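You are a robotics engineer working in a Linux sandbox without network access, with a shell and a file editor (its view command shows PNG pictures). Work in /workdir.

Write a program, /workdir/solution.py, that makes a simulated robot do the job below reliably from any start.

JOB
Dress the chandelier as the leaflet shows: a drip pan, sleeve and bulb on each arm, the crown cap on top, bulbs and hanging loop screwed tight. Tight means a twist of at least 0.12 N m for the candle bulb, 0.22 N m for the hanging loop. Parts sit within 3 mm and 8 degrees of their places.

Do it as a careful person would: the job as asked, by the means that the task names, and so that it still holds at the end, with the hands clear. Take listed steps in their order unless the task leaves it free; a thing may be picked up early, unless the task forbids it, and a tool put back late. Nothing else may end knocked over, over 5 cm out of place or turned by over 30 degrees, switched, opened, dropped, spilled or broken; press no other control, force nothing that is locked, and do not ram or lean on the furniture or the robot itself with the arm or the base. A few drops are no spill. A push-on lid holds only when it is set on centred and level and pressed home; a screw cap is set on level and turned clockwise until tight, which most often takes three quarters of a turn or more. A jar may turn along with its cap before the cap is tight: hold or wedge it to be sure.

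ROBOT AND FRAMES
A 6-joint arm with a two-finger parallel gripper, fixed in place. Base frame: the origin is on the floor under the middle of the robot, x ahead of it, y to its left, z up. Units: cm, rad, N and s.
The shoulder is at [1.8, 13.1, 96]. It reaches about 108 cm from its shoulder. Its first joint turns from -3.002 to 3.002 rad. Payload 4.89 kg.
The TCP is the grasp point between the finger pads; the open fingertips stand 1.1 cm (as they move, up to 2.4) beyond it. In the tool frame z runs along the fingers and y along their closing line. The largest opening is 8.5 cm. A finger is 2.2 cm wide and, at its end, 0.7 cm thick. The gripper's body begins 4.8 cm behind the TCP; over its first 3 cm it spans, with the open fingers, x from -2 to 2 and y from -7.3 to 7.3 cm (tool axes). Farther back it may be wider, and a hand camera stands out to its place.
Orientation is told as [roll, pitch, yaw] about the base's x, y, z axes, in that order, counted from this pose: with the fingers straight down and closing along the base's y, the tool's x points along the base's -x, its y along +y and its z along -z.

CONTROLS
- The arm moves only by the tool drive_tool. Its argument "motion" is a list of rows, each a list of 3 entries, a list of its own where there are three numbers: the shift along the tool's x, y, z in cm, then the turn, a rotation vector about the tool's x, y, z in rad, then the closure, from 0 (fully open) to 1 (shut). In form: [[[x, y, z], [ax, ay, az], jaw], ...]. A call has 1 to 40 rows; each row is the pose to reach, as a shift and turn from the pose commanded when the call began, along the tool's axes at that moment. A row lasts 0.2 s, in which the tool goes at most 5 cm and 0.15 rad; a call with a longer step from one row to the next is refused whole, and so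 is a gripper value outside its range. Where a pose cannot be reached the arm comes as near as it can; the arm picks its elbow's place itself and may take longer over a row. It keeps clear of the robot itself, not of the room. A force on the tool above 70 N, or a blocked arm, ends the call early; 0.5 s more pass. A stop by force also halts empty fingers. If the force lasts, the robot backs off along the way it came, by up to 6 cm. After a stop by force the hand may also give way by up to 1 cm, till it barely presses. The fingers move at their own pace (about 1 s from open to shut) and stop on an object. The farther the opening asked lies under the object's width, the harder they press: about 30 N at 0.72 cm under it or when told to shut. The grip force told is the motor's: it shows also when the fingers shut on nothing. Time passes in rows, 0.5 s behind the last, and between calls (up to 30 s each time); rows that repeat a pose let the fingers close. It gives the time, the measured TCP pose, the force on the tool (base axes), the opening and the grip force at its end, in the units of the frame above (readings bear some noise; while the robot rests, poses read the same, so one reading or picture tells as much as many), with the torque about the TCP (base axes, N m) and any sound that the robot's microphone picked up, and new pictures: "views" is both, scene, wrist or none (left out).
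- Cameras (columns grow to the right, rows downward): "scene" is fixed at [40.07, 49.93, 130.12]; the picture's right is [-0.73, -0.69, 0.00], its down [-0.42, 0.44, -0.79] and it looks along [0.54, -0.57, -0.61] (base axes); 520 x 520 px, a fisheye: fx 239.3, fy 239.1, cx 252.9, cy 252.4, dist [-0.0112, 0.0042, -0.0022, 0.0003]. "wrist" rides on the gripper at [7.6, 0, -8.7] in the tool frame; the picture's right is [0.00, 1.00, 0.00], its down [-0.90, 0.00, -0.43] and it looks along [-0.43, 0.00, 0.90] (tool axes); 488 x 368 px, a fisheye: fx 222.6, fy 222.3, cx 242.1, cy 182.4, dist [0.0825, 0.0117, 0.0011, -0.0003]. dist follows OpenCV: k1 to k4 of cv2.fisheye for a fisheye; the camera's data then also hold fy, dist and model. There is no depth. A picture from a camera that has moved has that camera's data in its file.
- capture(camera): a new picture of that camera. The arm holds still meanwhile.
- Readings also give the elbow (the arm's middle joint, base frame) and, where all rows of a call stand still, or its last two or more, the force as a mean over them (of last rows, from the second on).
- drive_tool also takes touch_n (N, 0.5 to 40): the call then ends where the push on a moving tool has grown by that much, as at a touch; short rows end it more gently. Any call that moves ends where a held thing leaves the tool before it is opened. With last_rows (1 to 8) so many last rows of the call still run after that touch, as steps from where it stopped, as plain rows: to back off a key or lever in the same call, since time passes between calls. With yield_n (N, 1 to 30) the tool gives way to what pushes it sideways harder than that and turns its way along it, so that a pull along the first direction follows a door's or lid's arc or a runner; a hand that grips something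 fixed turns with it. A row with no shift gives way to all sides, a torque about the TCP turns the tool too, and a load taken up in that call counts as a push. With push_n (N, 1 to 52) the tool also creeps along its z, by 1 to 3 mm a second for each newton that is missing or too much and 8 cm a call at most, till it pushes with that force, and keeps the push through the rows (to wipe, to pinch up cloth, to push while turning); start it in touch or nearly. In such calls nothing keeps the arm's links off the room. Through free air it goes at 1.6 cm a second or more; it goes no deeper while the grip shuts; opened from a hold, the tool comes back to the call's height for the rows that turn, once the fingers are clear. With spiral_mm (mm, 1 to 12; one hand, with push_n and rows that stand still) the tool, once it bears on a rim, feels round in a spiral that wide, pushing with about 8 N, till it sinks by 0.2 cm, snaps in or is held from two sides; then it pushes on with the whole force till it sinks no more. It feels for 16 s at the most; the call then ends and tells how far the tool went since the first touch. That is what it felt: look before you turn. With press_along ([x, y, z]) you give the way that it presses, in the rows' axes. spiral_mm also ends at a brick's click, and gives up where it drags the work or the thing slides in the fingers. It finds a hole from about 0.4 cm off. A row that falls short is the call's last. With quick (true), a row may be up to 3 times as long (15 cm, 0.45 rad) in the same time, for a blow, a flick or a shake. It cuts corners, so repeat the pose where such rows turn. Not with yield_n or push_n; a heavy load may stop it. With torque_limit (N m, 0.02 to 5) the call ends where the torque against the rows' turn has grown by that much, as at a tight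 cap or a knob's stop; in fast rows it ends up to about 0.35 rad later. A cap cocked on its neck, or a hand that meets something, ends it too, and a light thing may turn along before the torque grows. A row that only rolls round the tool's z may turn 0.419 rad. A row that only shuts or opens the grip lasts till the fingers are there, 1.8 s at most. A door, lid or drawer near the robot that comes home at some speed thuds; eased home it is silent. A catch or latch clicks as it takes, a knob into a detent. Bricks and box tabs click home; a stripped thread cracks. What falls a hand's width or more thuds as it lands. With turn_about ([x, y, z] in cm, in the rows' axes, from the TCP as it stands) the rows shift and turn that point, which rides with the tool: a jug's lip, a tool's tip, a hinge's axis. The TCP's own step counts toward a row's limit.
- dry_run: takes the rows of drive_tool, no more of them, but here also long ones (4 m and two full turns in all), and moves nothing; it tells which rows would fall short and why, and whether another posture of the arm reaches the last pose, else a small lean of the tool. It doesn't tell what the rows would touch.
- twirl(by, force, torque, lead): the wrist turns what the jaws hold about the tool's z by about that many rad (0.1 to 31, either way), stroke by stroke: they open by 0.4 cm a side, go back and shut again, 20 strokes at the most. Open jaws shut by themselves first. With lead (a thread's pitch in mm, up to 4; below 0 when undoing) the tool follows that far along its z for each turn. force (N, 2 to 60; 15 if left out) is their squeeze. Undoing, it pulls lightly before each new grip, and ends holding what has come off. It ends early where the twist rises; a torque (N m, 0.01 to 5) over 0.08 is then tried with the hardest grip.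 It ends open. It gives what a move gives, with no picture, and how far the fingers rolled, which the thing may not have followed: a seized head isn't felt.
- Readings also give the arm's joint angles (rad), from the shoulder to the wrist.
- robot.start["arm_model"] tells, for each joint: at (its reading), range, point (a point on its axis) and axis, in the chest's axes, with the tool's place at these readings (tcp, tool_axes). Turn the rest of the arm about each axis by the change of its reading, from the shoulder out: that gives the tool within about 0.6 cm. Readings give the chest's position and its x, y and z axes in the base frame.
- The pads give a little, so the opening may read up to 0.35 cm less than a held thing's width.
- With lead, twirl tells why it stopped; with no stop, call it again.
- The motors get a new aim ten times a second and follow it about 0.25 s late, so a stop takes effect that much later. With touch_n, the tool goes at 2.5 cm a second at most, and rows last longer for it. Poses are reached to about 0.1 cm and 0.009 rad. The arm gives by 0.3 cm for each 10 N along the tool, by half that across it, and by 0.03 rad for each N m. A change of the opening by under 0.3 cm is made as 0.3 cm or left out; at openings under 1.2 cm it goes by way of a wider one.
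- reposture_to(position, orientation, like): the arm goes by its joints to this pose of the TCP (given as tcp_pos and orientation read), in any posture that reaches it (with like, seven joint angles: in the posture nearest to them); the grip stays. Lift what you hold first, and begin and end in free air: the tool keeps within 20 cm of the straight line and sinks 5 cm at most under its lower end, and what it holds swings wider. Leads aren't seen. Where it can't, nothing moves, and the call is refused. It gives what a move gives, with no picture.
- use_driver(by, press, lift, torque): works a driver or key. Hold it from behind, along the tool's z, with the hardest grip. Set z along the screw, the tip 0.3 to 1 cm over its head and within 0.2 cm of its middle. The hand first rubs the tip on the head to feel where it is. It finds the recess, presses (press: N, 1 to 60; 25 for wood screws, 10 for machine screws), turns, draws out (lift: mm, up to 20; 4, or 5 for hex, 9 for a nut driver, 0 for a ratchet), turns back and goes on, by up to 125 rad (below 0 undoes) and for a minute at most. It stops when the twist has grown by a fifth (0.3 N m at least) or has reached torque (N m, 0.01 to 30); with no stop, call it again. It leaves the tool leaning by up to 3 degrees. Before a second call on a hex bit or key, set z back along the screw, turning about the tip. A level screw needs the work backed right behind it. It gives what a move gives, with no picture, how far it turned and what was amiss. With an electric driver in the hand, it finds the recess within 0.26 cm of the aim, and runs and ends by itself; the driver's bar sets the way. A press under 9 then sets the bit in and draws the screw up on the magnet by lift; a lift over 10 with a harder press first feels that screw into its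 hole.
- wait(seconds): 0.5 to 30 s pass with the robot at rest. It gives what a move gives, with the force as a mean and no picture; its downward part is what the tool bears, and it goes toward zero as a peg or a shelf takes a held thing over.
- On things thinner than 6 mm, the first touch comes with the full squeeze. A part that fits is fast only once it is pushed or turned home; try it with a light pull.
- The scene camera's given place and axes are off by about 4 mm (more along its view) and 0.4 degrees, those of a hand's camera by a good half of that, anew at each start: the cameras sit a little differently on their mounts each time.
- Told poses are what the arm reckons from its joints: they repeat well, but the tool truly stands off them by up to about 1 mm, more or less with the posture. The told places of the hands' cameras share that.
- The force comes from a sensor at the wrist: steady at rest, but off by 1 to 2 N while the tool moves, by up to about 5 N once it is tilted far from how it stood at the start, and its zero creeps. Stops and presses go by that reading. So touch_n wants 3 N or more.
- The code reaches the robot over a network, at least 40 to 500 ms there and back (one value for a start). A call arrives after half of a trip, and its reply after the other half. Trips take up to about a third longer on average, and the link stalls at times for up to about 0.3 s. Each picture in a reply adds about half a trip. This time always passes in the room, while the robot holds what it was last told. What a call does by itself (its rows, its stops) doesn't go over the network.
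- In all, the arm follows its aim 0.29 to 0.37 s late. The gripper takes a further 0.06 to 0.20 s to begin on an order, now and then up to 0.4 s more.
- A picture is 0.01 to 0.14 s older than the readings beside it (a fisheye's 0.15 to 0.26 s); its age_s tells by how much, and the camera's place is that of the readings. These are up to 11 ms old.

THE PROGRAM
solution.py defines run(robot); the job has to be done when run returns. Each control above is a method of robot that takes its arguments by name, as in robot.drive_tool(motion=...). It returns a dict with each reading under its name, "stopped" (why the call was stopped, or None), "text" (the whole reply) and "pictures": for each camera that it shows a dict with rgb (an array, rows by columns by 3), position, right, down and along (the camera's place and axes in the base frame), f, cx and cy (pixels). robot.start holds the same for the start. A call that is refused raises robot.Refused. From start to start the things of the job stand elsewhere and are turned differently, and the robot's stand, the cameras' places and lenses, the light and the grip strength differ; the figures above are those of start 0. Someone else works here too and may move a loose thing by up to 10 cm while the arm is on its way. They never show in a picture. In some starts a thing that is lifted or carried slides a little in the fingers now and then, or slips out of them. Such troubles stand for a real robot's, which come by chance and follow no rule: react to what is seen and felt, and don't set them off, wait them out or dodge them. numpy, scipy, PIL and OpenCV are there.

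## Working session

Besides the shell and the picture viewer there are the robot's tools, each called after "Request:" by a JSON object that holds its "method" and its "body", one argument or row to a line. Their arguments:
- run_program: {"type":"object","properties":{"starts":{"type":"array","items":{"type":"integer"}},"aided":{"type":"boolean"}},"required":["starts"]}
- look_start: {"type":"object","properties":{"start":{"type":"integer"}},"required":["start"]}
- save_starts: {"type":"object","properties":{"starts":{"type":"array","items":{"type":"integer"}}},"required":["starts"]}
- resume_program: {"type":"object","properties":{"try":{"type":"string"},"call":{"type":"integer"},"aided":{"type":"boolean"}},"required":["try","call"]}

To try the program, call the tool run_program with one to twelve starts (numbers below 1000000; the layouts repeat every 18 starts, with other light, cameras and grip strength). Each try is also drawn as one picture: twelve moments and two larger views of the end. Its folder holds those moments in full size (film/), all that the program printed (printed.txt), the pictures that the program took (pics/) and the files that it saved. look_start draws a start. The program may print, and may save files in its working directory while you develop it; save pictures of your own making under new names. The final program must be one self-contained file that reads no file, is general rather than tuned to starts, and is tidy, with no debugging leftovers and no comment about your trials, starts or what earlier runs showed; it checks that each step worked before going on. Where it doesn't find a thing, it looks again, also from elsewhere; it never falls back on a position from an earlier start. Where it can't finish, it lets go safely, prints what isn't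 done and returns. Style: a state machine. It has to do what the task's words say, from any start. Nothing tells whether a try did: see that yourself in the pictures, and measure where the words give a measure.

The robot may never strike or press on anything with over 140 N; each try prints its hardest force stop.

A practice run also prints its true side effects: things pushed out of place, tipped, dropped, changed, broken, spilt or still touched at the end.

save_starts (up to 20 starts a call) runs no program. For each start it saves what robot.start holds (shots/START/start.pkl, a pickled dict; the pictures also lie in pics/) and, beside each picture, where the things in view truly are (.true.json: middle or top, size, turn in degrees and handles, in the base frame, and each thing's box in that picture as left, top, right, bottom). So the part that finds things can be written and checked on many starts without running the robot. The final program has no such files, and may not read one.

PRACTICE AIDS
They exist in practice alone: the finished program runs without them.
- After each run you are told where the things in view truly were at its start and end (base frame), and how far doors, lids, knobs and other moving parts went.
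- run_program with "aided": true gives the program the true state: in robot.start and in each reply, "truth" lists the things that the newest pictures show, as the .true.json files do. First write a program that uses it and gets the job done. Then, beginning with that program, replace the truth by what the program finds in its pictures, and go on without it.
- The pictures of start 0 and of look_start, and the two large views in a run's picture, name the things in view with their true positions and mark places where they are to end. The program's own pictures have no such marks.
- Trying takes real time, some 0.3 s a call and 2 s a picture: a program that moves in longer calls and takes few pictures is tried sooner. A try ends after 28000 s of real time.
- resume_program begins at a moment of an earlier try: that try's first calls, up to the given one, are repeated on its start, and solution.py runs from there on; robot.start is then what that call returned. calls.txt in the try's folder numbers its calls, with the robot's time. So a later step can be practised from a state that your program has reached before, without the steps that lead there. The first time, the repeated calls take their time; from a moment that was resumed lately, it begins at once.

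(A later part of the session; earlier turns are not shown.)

```bash
cd /workdir/dev; cat src/55_plan.py
```

```text
# ---------------------------------------------------------------- planning

class Space:
    """How far arm, hand and load (spheres in the tool frame) stay clear of everything; and ways through it all."""
    TIGHT, SAFE, FREE, ROOMY = .2, .45, 1.4, 2.

    def __init__(self, kinematics, world, *without):
        self.kinematics, self.world = kinematics, world
        self.spheres = world.spheres(*without)
        self.tree, self.radii = cKDTree(self.spheres[:, :3]), np.append(self.spheres[:, 3], 0)
        self.floor = TABLE if world.table else TABLE + 28

    def to_walls(self, points):
        """The distance to the wall behind the table and to what stands beside it."""
        if not self.world.table:
            return np.full(points.shape[:-1], np.inf)
        x, y, z = np.moveaxis((points - self.world.table.p) @ self.world.table.R, -1, 0)
        return np.minimum(self.world.half[1] - y, np.maximum(self.world.half[0] - abs(x), z - 16))

    def to_things(self, points, reach):
        distance, index = self.tree.query(points, 3, distance_upper_bound=reach + 2 * self.ROOMY)
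        return (distance - self.radii[index]).min(-1)

    def clearance(self, poses, opening, load=None):
        """One figure for each pose; below zero where something touches or the arm cannot reach."""
        q, slack = self.kinematics.solve(poses)
        result, points = np.full(len(q), -9.), np.vstack([corners(*box) for box in hand_boxes(opening)])
        reached = np.flatnonzero(slack > -.04)
        for batch in (reached[i:i + 200] for i in range(0, len(reached), 200)):
            (p, R), arm = self.kinematics.chain(q[batch])
            hand = points @ R.swapaxes(1, 2) + p[:, None]
            lowest = hand[..., 2].min(1)
            clear = [.6 + 60 * slack[batch], hand_gap(Pose(p, R), opening, self.spheres), self.to_walls(hand).min(1),
                     hand[:, points[:, 2] < -3, 2].min(1) - self.floor - .5,
                     (np.minimum.reduce([self.to_things(arm, 7.), self.to_walls(arm), arm[..., 2] - self.floor])
                      - Kinematics.RADII).min(1)]
            folded = np.linalg.norm(hand[:, -40:, None] - arm[:, None, Kinematics.NEAR_HAND], axis=3)
            clear.append(2 * (folded.min((1, 2)) - 5))
            if load is not None:
                held = load[:, :3] @ R.swapaxes(1, 2) + p[:, None]
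                gap = (self.to_things(held, 1.8) - load[:, 3]).min(1)
                clear.append(np.interp(gap, (-.12, 0, self.FREE, 3), (-1, self.SAFE, self.FREE, 3)))
                lowest = np.minimum(lowest, (held[..., 2] - load[:, 3]).min(1) + .4)
            # The fingertips and the load may come close to the table, but do not count as free there.
            clear.append(np.interp(lowest - self.floor, (0, .12, 4, 6), (-1, .8, self.FREE, self.ROOMY)))
            result[batch] = np.minimum.reduce(clear)
        return result.reshape(poses.p.shape[:-1])

    def way_out(self, pose, opening, load=None):
        """Poses that lead in straight legs from a tight place into the open, coming no closer to anything; or None."""
        back, steps = -pose.R[:, 2], np.append(np.arange(0, 6, .5), np.arange(6, 24))
        if load is not None:
            # A part may brush what it already rests against.
            room = self.to_things(pose.apply(load[:, :3]), 1.8)
            load = np.column_stack([load[:, :3], np.minimum(load[:, 3], room - .04)])
        need, lift = min(self.TIGHT, self.clearance(pose, opening, load) - .04), UP * (0. if load is None else .6)
        ways = unit(np.array([back, back + UP, UP] if load is None else [UP, back + UP, back]))
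        poses = pose.moved(lift + steps[:, None] * ways[:, None])
        clear = self.clearance(poses, opening, load)
        worst = np.minimum.accumulate(clear, 1)
        cost = (.04 * steps + .05 * np.arange(3)[:, None] - 2 * np.minimum(worst, .8) - clear
                - np.minimum(clear, 1).cumsum(1) / (1 + np.arange(len(steps))))
        cost[(worst < max(need, min(worst[0, 0] - .1, self.SAFE))) | (clear < self.FREE) | (steps < 5)] = np.inf
        if np.isfinite(cost).any():
            return [pose.moved(lift), poses.at(np.unravel_index(cost.argmin(), cost.shape))]
        return self.wriggle(pose, opening, load, min(need - .05, 0))

    def wriggle(self, pose, opening, load, need):
        """Climbs toward more room by small random steps, keeping the best paths; straightens the first to get out."""
        chance, paths, worst = self.world.chance, [[pose]], np.array([self.ROOMY])
        for count in range(90):
            parent = chance.integers(len(paths), size=250)
            ends, size = Pose.stack([path[-1] for path in paths]).at(parent), min(.3 + .02 * count, 1.)
            lever = ends.R[:, :, 2] * chance.choice([0, 0, 12, 24], (250, 1))
            swings = turn(chance.normal(size=(250, 3)) * .02 * size * (count > 3 or load is None))
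            shifts = unit(chance.normal((0, 0, .3), 1, (250, 3))) * min(size, .8) * chance.choice([.3, 1], (250, 1))
            poses = Pose(ends.p - lever + shifts, swings) * Pose(lever, ends.R)
            clear, away = self.clearance(poses, opening, load), np.linalg.norm(poses.p - pose.p, axis=1)
            worst = np.minimum(worst[parent], clear)
            score = clear + worst + .1 * away + .03 * poses.p[:, 2] + chance.normal(0, .05, 250)
            best = [i for i in np.argsort(-score)[:25] if clear[i] >= need]
            if not best:
                return None
            paths, worst = [paths[parent[i]] + [poses.at(i)] for i in best], worst[best]
            if clear[best[0]] >= self.FREE + .2 and away[best[0]] >= 5:
                return self.straightened(paths[0], opening, load)[1:]
        return None

    def straightened(self, path, opening, load):
        """The path without the corners that can be cut at no loss of room."""
        clear, kept = self.clearance(Pose.stack(path), opening, load), [0]

        def roomy(i, k):
            cut = Pose.stack([path[i].blend(path[k], (n - i) / (k - i)) for n in range(i, k)])
            return (self.clearance(cut, opening, load) >= np.minimum(clear[i:k], .9) - .05).all()
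        while kept[-1] < len(path) - 1:
            last = kept[-1]
            kept.append(next((k for k in range(len(path) - 1, last + 1, -2) if roomy(last, k)), last + 1))
        return [path[i] for i in kept]

    def eased(self, path, opening, thing):
        """A tight path bent to leave most room, above all round a part that a touch may upset, and in slow steps."""
        chance, poses = self.world.chance, Pose.stack(path[:1] + along(path, .25, .02))
        part = np.vstack([thing.spheres, np.insert(thing.pose.apply(thing.shape.pieces[0][1]), 3, 0, axis=1)])
        places, spare = np.arange(len(poses.p)), .45 if thing.shape is SLEEVE and thing.symmetric else .25
        freedom = np.minimum(np.minimum(places, places[::-1]) / 3, 1)

        def pinch(ways):
            row = Pose(ways.p.reshape(-1, 3), ways.R.reshape(-1, 3, 3))
            room = np.minimum(self.clearance(row, opening), hand_gap(row, opening, part) - spare)
            return np.exp(-room / .08).reshape(ways.p.shape[:-1])
        now = pinch(poses)
        if now.max() < .2:
            return path
        for size in np.geomspace(.25, .04, 80):
            middles = chance.choice(places, (20, 1), p=now / now.sum()) + chance.normal(0, 2, (20, 1))
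            bumps = np.exp(-((places - middles) / chance.uniform(2, 8, (20, 1))) ** 2) * freedom
            shifts, swings = bumps[..., None] * chance.normal(0, size, (2, 20, 1, 3))
            bent = Pose(poses.p + shifts, turn(swings.reshape(-1, 3) / 10).reshape(20, -1, 3, 3) @ poses.R)
            cost = np.where(np.linalg.norm(np.diff(bent.p, axis=1), axis=2).max(1)[:, None] < .4, pinch(bent), np.inf)
            best = cost.sum(1).argmin()
            if cost[best].sum() < now.sum():
                poses, now = bent.at(best), cost[best]
        return path[:1] + along([poses.at(i) for i in places], .15, .012)

    def leg(self, a, b):
        """Poses along the straight line between two sets of joint angles."""
        n = 2 + int(abs(b - a) @ (90, 90, 60, 30, 30, 12) / 1.5)
        return self.kinematics.chain(np.linspace(a, b, n))[0]

    def route(self, start, goal, opening, load=None):
        """Legs in joint space from one pose to another that keep well clear, as arrays of poses; or None.

        Where the straight way is barred, trees of detours grow upward from both ends until a leg joins them."""
        ends, chance = Pose.stack([start, goal]), self.world.chance
        trees, at_ends = [[[q]] for q in self.kinematics.solve(ends)[0]], self.clearance(ends, opening, load)

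        def free(poses):
            away = np.linalg.norm(poses.p - ends.p[:, None], axis=2)
            need = np.minimum((np.maximum(at_ends, 0)[:, None] - .15 + .08 * away).min(0), margin)
            over_table = load is None or self.world.on_table(poses.p, inset) | (away.min(0) < 12)
            low = poses.p[:, 2] < max(TABLE + 70, *ends.p[:, 2] + 10)
            return (self.clearance(poses, opening, load) >= need) & over_table & low | (away[0] < 1)

        def passable(one, other):
            poses = self.leg(one, other)
            return free(poses.at(np.s_[::6])).all() and free(poses).all()

        def highest(tree):
            heights = self.kinematics.chain(np.array([path[-1] for path in tree]))[0].p[:, 2]
            return [tree[i] for i in np.argsort(chance.normal(0, 4, len(tree)) - np.minimum(heights, TABLE + 36))[:9]]

        def branches(tree, end, first):
            if first:
                inward = unit((self.kinematics.origin - end.p) * (1, 1, 0))
                shifts = np.array([UP * up + inward * pull for up in (7, 14, 22, 32) for pull in (0, 8, 20)])
                paths = [tree[0] + [q] for q in self.kinematics.solve(end.moved(shifts))[0]]
            else:
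                paths = [path + [path[-1] + chance.normal((0, -.08, 0, 0, 0, 0), (.08, .08, .12, .2, .2, .4)) * size]
                         for size in chance.choice([.2, .5, 1, 2], 20) for path in highest(tree)]
            paths = itertools.compress(paths, free(self.kinematics.chain(np.array([path[-1] for path in paths]))[0]))
            return list(itertools.islice((path for path in paths if passable(*path[-2:])), 8))

        # Round by round, less room is asked for, and a load may pass nearer to the table's edge.
        rounds = np.linspace((self.FREE, 4), (.8, -4), 24) if at_ends[1] >= self.SAFE else ()
        for count, (margin, inset) in enumerate(rounds):
            pairs = sorted(itertools.product(*map(highest, trees)),
                           key=lambda pair: (abs(np.diff(pair[0] + pair[1][::-1], axis=0)) @ (3, 3, 2, 1, 1, .3)).sum())
            way, legs = next((out + back[::-1] for out, back in pairs if passable(out[-1], back[-1])), None), []
            while way:
                skip = next((k for k in range(len(way) - 1, 1, -1) if count > 1 and passable(way[0], way[k])), 1)
                legs, way = legs + [self.leg(way[0], way[skip])], way[skip:]
                if len(way) == 1:
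                    return legs
            for tree, end in zip(trees, (start, goal)):
                tree += branches(tree, end, count == 0)
        return None


# A pick has the tool's pose and opening, and the ways out from there with the hand empty and laden.
# A delivery has the tool's poses for looking, for hovering and for letting go.
Pick = namedtuple('Pick', 'cost thing part grip pitch pose opening empty laden', defaults=(None, None))
Delivery = namedtuple('Delivery', 'cost spot look hover release')


class Planner:
    """Chooses how parts are taken, where they go, and how the hand turns them."""
    AWKWARD = 4.5       # a part that costs more than this to fit is first set aside
    EASY = 1.5          # if setting it aside will cost no more than this, that can wait for its turn

    def __init__(self, kinematics, world):
        self.kinematics, self.world = kinematics, world

    def space(self, *without):
        return Space(self.kinematics, self.world, *without)

    def strain(self, poses, clearance):
        """The cost of a tight place, of an awkward posture, and of repeating a failure."""
        slack, rise = self.kinematics.solve(poses)[1].reshape(clearance.shape), poses.R[..., 2, 2]
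        cost = np.interp(clearance, (-.1, Space.TIGHT, .8), (7.8, 2.4, 0))
        cost += 4 * np.maximum(.2 - slack, 0) + .6 * (1 + rise) ** 2
        for failed in self.world.failed:
            near, aligned = np.linalg.norm(poses.p - failed.p, axis=-1) < 3, (poses.R * failed.R).sum((-1, -2)) > 2.75
            cost += 2 * (near & aligned)
        return np.where((clearance >= -.1) & (rise < .1), cost, np.inf)

    @staticmethod
    def grip_poses(thing, part, grip, ways):
        """Tool poses and their costs for rows of azimuth, pitch, roll, offset across the pads and depth in them."""
        azimuth, pitch, roll, offset, depth = ways.T
        frame = part * grip.frame
        R = frame.R @ hand_axes(*np.radians([azimuth, pitch, roll]))
        x, y, z = R[:, 2].T
        across = np.clip(offset - .5 * x, -.75, .75)
        below = abs(x) * PAD + x * across + abs(y) * (grip.width / 2 + 1.3) - y * grip.aside
        bite = np.minimum((frame.p[2] - TABLE - .17 - below) / np.maximum(-z, .01), depth)
        shift = np.column_stack([-across, 0 * x + grip.aside, bite - fingertip(grip.width)])
        poses = Pose(frame.p, R) * Pose(shift, np.eye(3))
        cost = (2 * abs(pitch - grip.best) / grip.most + 4 * abs(y) + abs(roll) / max(.7 * grip.skew, 1)
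                + 1.5 * abs(offset) + 1.2 - bite)
        sound = ((bite > .25) & (z < -.3) & (abs(y) < (.15 if thing.shape is LOOP else .55)) & (depth < 1.21)
                 & (abs(pitch) >= grip.least) & (abs(pitch) <= grip.most) & (abs(roll) <= grip.skew))
        sound &= hand_gap(poses, grip.width + .3, thing.spheres) > -.05
        return poses.at(sound), cost[sound] + (not grip.firm), ways[sound]

    def picks(self, thing, grips, rounds):
        """Ways to close the fingers on a part without touching anything else, the best first.

        A grid of grips is refined in some rounds by scattering new ones round those with most room."""
        space, chance, found = self.space(thing), self.world.chance, []
        either_end = thing.shape is SLEEVE and thing.pose.R[2, 2] < .7
        parts = [thing.pose, reversed_pose(SLEEVE, thing.pose)] if either_end else [thing.pose]
        grid = np.array(list(itertools.product(range(0, 360, 10), range(-150, 151, 10), [0], [0], [1.2])), float)

        def room(poses, width, gap):
            own = hand_gap(poses, width + gap, thing.spheres) + .15
            return np.minimum(space.clearance(poses, width + gap), np.where(own > .25, own + .25, own))

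        for part, grip in itertools.product(parts, grips):
            poses, cost, ways = self.grip_poses(thing, part, grip, grid)
            for spread in np.geomspace(1, .06, rounds if len(ways) else 0):
                ways = ways[np.argsort(.4 / rounds * cost - np.minimum(room(poses, grip.width, .7), .8))]
                distinct = np.sort(np.unique(ways[:, :2] // (15, 45), axis=0, return_index=True)[1])
                best = ways[distinct[:int(3 + 57 * spread)]]
                scatter = chance.normal(size=(900 // len(best), *best.shape)) * (10, 10, .6 * grip.skew, .5, .5)
                poses, cost, ways = self.grip_poses(thing, part, grip, np.vstack([best, *(best + scatter * spread)]))
            for gap in (1.8, 1.1, .7)[:3 if len(ways) else 0]:
                total = cost + self.strain(poses, room(poses, grip.width, gap)) + .3 / gap
                found += [Pick(total[i], thing, part, grip, ways[i, 1], poses.at(i), grip.width + gap)
                          for i in np.flatnonzero(np.isfinite(total))]
        return sorted(found, key=lambda pick: pick.cost)

    def with_ways(self, pick, goal):
        """The pick with its ways out, dearer where the part brushes something; None if it cannot get to the goal."""
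        space, load = self.space(pick.thing), placed(pick.pose.inverse(), pick.thing.spheres)
        empty = self.space().way_out(pick.pose, pick.opening)
        laden = empty and space.way_out(pick.pose, pick.grip.width, load)
        if not laden or not space.route(laden[-1], goal, pick.grip.width, load):
            return None
        path = np.array([pose.apply(load[:, :3]) for pose in along([pick.pose] + laden, .3, .03)])
        brushes = ((space.to_things(path, 1.8) - load[:, 3]).min(1) < .1).sum()
        return pick._replace(cost=pick.cost + brushes * (.1 if pick.grip.firm else .3), empty=empty, laden=laden)

    def deliveries(self, thing, held, width):
        """Ways to put a part, held in this pose in the tool frame, on a post; the best first."""
        space, mount, found = self.space(thing), MOUNTS[thing.shape], []
        load = placed(held, thing.shape.spheres)
        turns = Pose(np.zeros((36, 3)), turn(np.outer(np.arange(36) * np.pi / 18, UP))) * held.inverse()
        ahead = unit(np.cross(turns.R[:, :, 1], UP))
        heights = np.append(mount.rest + np.arange(3) * .5, np.linspace(mount.rest, mount.entry + .8, 4)[1:])
        levels = range(3 if thing.shape is PAN else 1)      # a pan may be let go a little above its seat
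        for spot in self.world.posts(thing.shape):
            poses = turns.moved(spot + heights[:, None, None] * UP)
            clear = np.minimum(space.clearance(poses, width + 1.6), space.clearance(poses, width) + .6)
            release = np.array([self.strain(poses.at(i), clear[i:].min(0)) + .2 * i for i in levels])
            looks = poses.at(-1).moved(np.array([3.5, 1.5, 0])[:, None, None] * ahead + 1.8 * UP)
            look = self.strain(looks, space.clearance(looks, width, load) - .6) + np.array([0, .5, 1])[:, None]
            q = self.kinematics.solve(Pose.stack([poses.at(0), looks.at(0)]))[0].reshape(2, -1, 6)
            cost = np.where(abs(q[0] - q[1]).max(1) < 1.5, release.min(0) + look.min(0), np.inf)
            found += [Delivery(cost[i], spot, looks.at((look[:, i].argmin(), i)), poses.at((-1, i)),
                               poses.at((release[:, i].argmin(), i))) for i in np.flatnonzero(np.isfinite(cost))]
        return sorted(found, key=lambda delivery: delivery.cost)

    def set_downs(self, thing, held, width):
        """Ways to lay a held part on a free place of the table, turned so that it is easy to take again.

        A part that lay upside down is stood on edge, so far over that it falls the right way up."""
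        space, table, grip, found = self.space(thing), self.world.table, thing.grips[0], []
        tool = thing.pose * held.inverse()
        if thing.upturned:
            tilted = hand_axes(0, np.radians(sorted(range(-90, 91), key=abs)))
            enough = (tilted @ held.R)[:, 2, 2] > math.cos(TOPPLES[thing.shape])
            if not enough.any():
                return []
            tool = Pose(tool.p, tilted[enough.argmax()])
        part = Thing(thing.shape, tool * held)
        body = tool.apply(np.vstack([corners(*box) for box in hand_boxes(OPEN)[-5:]]))
        foot = np.append(part.middle[:2], min(part.lowest, body[:, 2].min() - 1.1) if thing.upturned else part.lowest)
        spots = table.apply(np.array(list(itertools.product(range(-48, 49, 3), range(-24, 25, 3), [0.]))))
        room = cKDTree(space.spheres[:, :2]).query(spots[:, :2])[0]
        reach, inside, carried = (np.linalg.norm((spots - point)[:, :2], axis=1)
                                  for point in (self.kinematics.origin, self.world.chandelier.pose.p, thing.middle))
        bad = (np.maximum(12 - room, 0) / 2 + np.maximum(abs(reach - 64) - 10, 0) / 8 + np.maximum(24 - inside, 0) / 3
               + carried / 100)
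        pitch = math.radians(grip.best if part.pose.R[2, 2] > .7 else max(grip.best, 45))
        for i in np.argsort(bad)[:12]:
            laid = part.pose.moved(spots[i] - foot)
            parts = Pose.stack([laid.turned(turn(UP * yaw), spots[i]) for yaw in np.arange(18) * np.pi / 9])
            x, y, _ = ((.1 * heading(self.kinematics.outward(spots[i])) - UP) @ parts.R).T
            again = parts * Pose(grip.frame.p, hand_axes(np.arctan2(y, x), pitch)) * station(-1.4)
            poses = parts * held.inverse()
            down, above, later = (self.strain(p, space.clearance(p.moved(UP * .3), width + 1.6))
                                  for p in (poses, poses.moved(6 * UP), again))
            cost = bad[i] + down + above + np.minimum(later, 5)
            found += [Delivery(cost[k], spots[i], *(poses.at(k).moved(UP * z) for z in (6, 1, 0)))
                      for k in np.flatnonzero(np.isfinite(cost))]
        return sorted(found, key=lambda delivery: delivery.cost)

    def fetch(self, thing, aside=False, grips=None):
        """The best pick from which a part can go straight onto the chandelier, or be set aside; else None."""
        if thing.shape in TOPPLES and thing.leaning and not aside:
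            return None
        best, limit = None, np.inf if aside else self.AWKWARD
        grips = grips or [grip for grip in thing.grips if grip.firm or aside]
        for rounds, enough in ((0, 3), (8, 5), (24, 0))[:3 if aside else 2]:
            tried = []
            for pick in self.picks(thing, grips, rounds):
                if pick.cost >= limit - .2:
                    break
                alike = [np.dot(pick.pose.gap(pose), (.3, 1)) < .15 or abs(pick.pitch - pitch) < 5
                         for grip, pose, pitch in tried if grip is pick.grip]
                if len(alike) > 9 // len(grips) + 1 or any(alike):
                    continue
                held = pick.pose.inverse() * pick.part
                ends = (self.set_downs if aside else self.deliveries)(thing, held, pick.grip.width)
                cost = pick.cost + (ends[0].cost * (not aside) if ends else np.inf)
                whole = cost < limit and self.with_ways(pick._replace(cost=cost), ends[0].look)
                tried.append((pick.grip, pick.pose, np.nan if aside or cost < limit and not whole else pick.pitch))
                if whole and whole.cost < limit:
                    best, limit = whole, whole.cost
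            if best and best.cost < enough:
                break
        return best

    def blockers(self, thing):
        """The loose parts that stand in the way of the best grip on this one."""
        world = copy.copy(self.world)
        world.loose = [thing]
        pick = Planner(self.kinematics, world).fetch(thing, aside=True)
        if not pick:
            return []
        poses = Pose.stack(along([pick.pose] + pick.empty, .5, .05))
        arm = self.kinematics.chain(self.kinematics.solve(poses)[0])[1]
        arm = np.column_stack([arm.reshape(-1, 3), np.tile(Kinematics.RADII, len(arm))])
        return [t for t in self.world.loose if t is not thing
                and min(hand_gap(poses, pick.opening, t.spheres).min(), touching(arm, t.spheres)) < .7]

    def shoves(self, thing):
        """Free ways over the table to where a part can be taken, the surest first, as paths for the end of a sleeve.

        The sleeve leads a pan by its dish, and pushes any other part from behind; a bulb goes best sideways."""
        world, space, start = copy.copy(self.world), self.space(thing), thing.middle * (1, 1, 0) + UP * TABLE
        shifts = [distance * heading(angle) for distance in range(6, 25, 3) for angle in np.arange(24) * np.pi / 12]
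        for shift in sorted(shifts, key=lambda v: np.linalg.norm(v) + abs(v @ thing.pose.R[:, 2])):
            way, steps = unit(shift), np.arange(round(np.linalg.norm(shift)) + 2)
            moved = Thing(thing.shape, thing.pose.moved(shift))
            swept = thing.spheres[:, :3] + steps[2:, None, None] * way
            if not world.on_table(moved.middle, 7) or (space.to_things(swept, 1.8) < thing.spheres[:, 3]).any():
                continue
            world.loose = [moved if t is thing else t for t in self.world.loose]
            if any(pick.cost < 4.5 for pick in Planner(self.kinematics, world).picks(moved, thing.grips, 0)):
                behind = np.insert(start + UP - np.arange(0, 9, .25)[:, None] * way, 3, 2.2, axis=1)
                back = next(i / 4 for i, end in enumerate(behind) if touching(end[None], thing.spheres) > 0)
                yield start + UP * .45 + (steps - back * (thing.shape is not PAN))[:, None] * way

    def pull(self, thing, points, sleeve, held):
        """Poses that bring the end of a held sleeve down at a part and lead it along these points; or None."""
        space, chance, load = self.space(thing, sleeve), self.world.chance, placed(held, SLEEVE.spheres)
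        parts = hand_axes(*chance.uniform((-np.pi, -1, -1), (np.pi, 1, 1), (6000, 3)).T) * (1, -1, -1)
        paths, worst, steepest = [[]] * len(parts), np.full(len(parts), Space.FREE), .72 if thing.shape is PAN else .85
        for count, point in enumerate([points[0]] * 9 + list(points)):
            slope = np.hypot(parts[:, 0, 2], parts[:, 1, 2])
            # A slanting sleeve pushes with the low side of its rim.
            ends = point + 1.26 * slope[:, None] * UP - parts[:, :, 2] * (1, 1, 0) * (thing.shape is not PAN)
            poses = Pose(ends, parts) * held.inverse()
            clear = np.where(slope < steepest, space.clearance(poses, HOOKS[0].width, load), -9)
            if clear.max() < min(count - 6, 0) * .6:
                return None
            worst = np.minimum(worst, clear) if count > 8 else worst
            best = np.argsort(-clear - 2 * worst + chance.normal(0, .03, len(clear)))[:60]
            paths = [paths[i] + [poses.at(i)] * (count > 8) for i in best] * 15
            parts = turn(chance.normal(0, .03 if count > 5 else .1, (len(paths), 3))) @ np.tile(parts[best], (15, 1, 1))
            parts[:60], worst = poses.R[best] @ held.R, np.tile(worst[best], 15)
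        way = worst[0] > 0 and self.space(sleeve).way_out(paths[0][0], HOOKS[0].width, load)
        return way[::-1] + paths[0] if way else None

    def tow(self, thing):
        """For a part that is out of reach: the pick of a sleeve to move it with, if any, and the path of its end."""
        sleeves, shoves = [t for t in self.world.loose if t.shape is SLEEVE and t is not thing], None
        for hook in HOOKS:
            pick = next(filter(None, (self.fetch(sleeve, True, [hook]) for sleeve in sleeves)), None)
            shoves = list(itertools.islice(self.shoves(thing), 8)) if pick and shoves is None else shoves
            for points in shoves if pick else ():
                if self.pull(thing, points, pick.thing, pick.pose.inverse() * pick.part):
                    return pick, points
        return None, None

    def arc(self, thing):
        """The best clockwise arc for turning a part on its post: tool poses a notch apart, about zero; or None."""
        space, thread, arcs = self.space(thing), THREADS[thing.shape], []
        azimuths = self.kinematics.outward(thing.pose.p) + np.pi - np.arange(2 * NOTCHES) * 2 * np.pi / NOTCHES
        for tilt in np.radians(thread.tilts):
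            R = hand_axes(azimuths, tilt)
            poses = Pose(thing.pose.p + UP * (thread.height + 1.25) - (fingertip(thread.width) - 1.25) * R[:, :, 2], R)
            q, slack = self.kinematics.solve(poses)
            clear = space.clearance(poses.moved(np.array([.6, -.9])[:, None, None] * UP), thread.clearing).min(0)
            free = (clear > .5) & (slack > .03)
            breaks = np.flatnonzero(~free[1:] | ~free[:-1] | (abs(np.diff(q, axis=0)).max(1) > .2)) + 1
            run = max(np.split(np.arange(len(free)), breaks), key=len)
            if len(run) > NOTCHES * (.55 if thing.shape is LOOP else .08):
                arcs.append((.55 * NOTCHES / len(run) + 2 * tilt, poses.at(run).moved(-thing.pose.p)))
        return min(arcs, key=lambda arc: arc[0])[1] if arcs else None

    def cornered(self, thing):
        """Whether a part will be hard to take once its turn has come and it is the last of its kind."""
        world = copy.copy(self.world)
        world.fitted = list(world.fitted)
        for shape in ORDER[len(world.fitted):ORDER.index(thing.shape) + ORDER.count(thing.shape) - 1]:
            spot = min(world.posts(shape), key=lambda p: np.linalg.norm(p - thing.middle))
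            world.fitted.append(Thing(shape, UPRIGHT.moved(spot + UP * MOUNTS[shape].home)))
        world.loose = [t for t in world.loose if t is thing or ORDER.index(t.shape) > ORDER.index(thing.shape)]
        later = Planner(self.kinematics, world)
        if later.fetch(thing):
            return False
        pick = later.fetch(thing, aside=True)
        return not pick or pick.cost > self.EASY
```

```bash
cd /workdir/dev; cat x8.py; cat par.sh; cat s2.py; cat patch8.py; cat build.sh
```

```text
from rec import *
run='051_start13';R=rec(run)
K=Kinematics(pickle.load(open('../shots/13/start.pkl','rb')))
n=max(i for i,r in enumerate(R,1) if r['call']<=482);r=R[n-1];W=world_at(r);print(n,r['state'],r['call'])
for t in W.things():print(t.shape.name,t.pose.p.round(1),end='; ')
for t in r['truth']:
    if 'bulb' in t['name']:print('\nT',t['name'],t['centre'],t['tilt'],end='')
print()
for q in ([0.084,1.159,0.717,1.958,1.691,1.009],[0.08,1.154,0.709,1.939,1.689,1.011],[0.086,1.157,0.717,1.958,1.689,1.011],[0.091,1.098,0.709,1.888,1.691,1.018]):
    P,c=K.chain(np.array([q]));arm=np.column_stack([c[0],Kinematics.RADII])
    g=[(round(float(touching(arm,t.spheres)),2),t.shape.name,t.pose.p.round(1).tolist(),int((np.linalg.norm(arm[:,None,:3]-t.spheres[:,:3],axis=2)-arm[:,None,3]-t.spheres[:,3]).min(1).argmin())) for t in W.things()]
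    print(P.p[0],sorted(g)[:2],Space(K,W).clearance(P,3.1))
print(c[0][8:21].round(1))
import os
cv2.imwrite('/tmp/a.png',np.hstack([shown(run,k,1.5,True) for k in (n-1,n)]))
#!/bin/bash
export OMP_NUM_THREADS=1 OPENBLAS_NUM_THREADS=1
timeout 560 python3 $1 "${2:-range(0,18,2)}" > o1.txt 2>&1 & timeout 560 python3 $1 "${3:-range(1,18,2)}" > o2.txt 2>&1; wait; cat o1.txt o2.txt
from p1 import *
def dry(i,seed=0,W=None):
    W=W or world_pkl(i);W.chance=np.random.default_rng(seed);K=kin(i);J=Job.__new__(Job);J.world,J.kinematics,J.planner=W,K,Planner(K,W);J.setbacks=0
    t0=time.time();J.awkward=[t for t in W.loose if J.planner.cornered(t)];o=f'{i}.{seed}:';T=W.table.inverse();lay=[]
    while True:
        try:r=J.choose()
        except Mishap as e:o+=f' !!{e}';break
        if r==J.finish:break
        p,t=J.pick,J.thing;held=p.pose.inverse()*p.part;n=t.shape.name.split()[1][0];t.pose=p.part
        if J.towing:far,pts=J.towing;far.pose=far.pose.moved(pts[-2]-pts[0]);o+=' TOW'
        if J.aside:
            d=J.planner.set_downs(t,held,p.grip.width)[0];a=T.apply(t.middle)[:2].round();t.pose=d.release*held;t.pose=t.pose.moved(UP*(TABLE-t.lowest))
            c=J.planner.cornered(t)
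            o+=f" [{n}{a} {p.cost:.1f} >{T.apply(t.middle)[:2].round()} {d.cost:.1f}{' CORN' if c else ''}]";J.awkward=[x for x in J.awkward if x is not t]
            if J.towing:J.awkward=[t for t in W.loose if J.planner.cornered(t)]
        else:
            d=J.planner.deliveries(t,held,p.grip.width)[0];W.put_on(t,d.spot,np.eye(3));t.slack=False;J.setbacks=0;o+=f" {n}{p.cost:.1f}"
    print(o,f'fitted {len(W.fitted)} {time.time()-t0:.0f}s',flush=True)
if __name__=='__main__':
    for i in eval(sys.argv[1]):dry(*i) if isinstance(i,tuple) else dry(i)

# fault injection: each bulb is believed swung; pictures do not correct it; no screwing
_carry8 = Job.carry
def carry(self):
    k = len(self.world.fitted) - 8
    if self.thing.shape is BULB and not self.aside and k not in _S.setdefault('inj', {}):
        rng = np.random.default_rng(int(self.home.p[0] * 100) + k)
        a = rng.uniform(5, 9) * rng.choice([-1, 1]); fix = bool((k + int(self.home.p[0] * 100)) % 3); _S['inj'][k] = a; _S['fix'] = fix
        c = (self.held * self.pick.grip.frame).p
        self.held = self.held.turned(turn(np.array([0, np.radians(a), 0])), c)
        L(f'   INJECT {a:.1f} fix {fix} pitch {self.pick.pitch:.0f}')
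    return _carry8(self)
carry.__name__ = 'carry'; Job.carry = carry
_fit8 = fit_in_hand
def fit_in_hand(shape, pose, view, margin):
    r = _fit8(shape, pose, view, margin)
    return r._replace(pose=pose) if shape is BULB and r.pose.gap(pose)[1] < .2 else r
_swung8 = Job.has_swung
def has_swung(self):
    ahead = unit(np.cross(self.arm.pose.R[:, 1], UP)); L(f"   STRAY {(self.arm.pose.p - self.delivery.release.p) @ ahead:.2f}")
    return _S['fix'] and _swung8(self)
Job.has_swung = has_swung
def embrace(self):
    self.thing.slack = False
    return self.finish if len(self.world.fitted) == 12 else self.choose
Job.embrace = embrace
#!/bin/bash
cd /workdir/dev
python3 - "$@" <<'P'
import glob,sys
s='\n\n\n'.join(open(f).read().strip('\n') for f in sorted(glob.glob('src/*.py')))+'\n'
if len(sys.argv)>1:s+=open('patch.py').read()+f'PATIENCE = {sys.argv[1]}\n'
open('../solution.py','w').write(s);compile(s,'s','exec');print(s.count('\n'),'lines')
P
```

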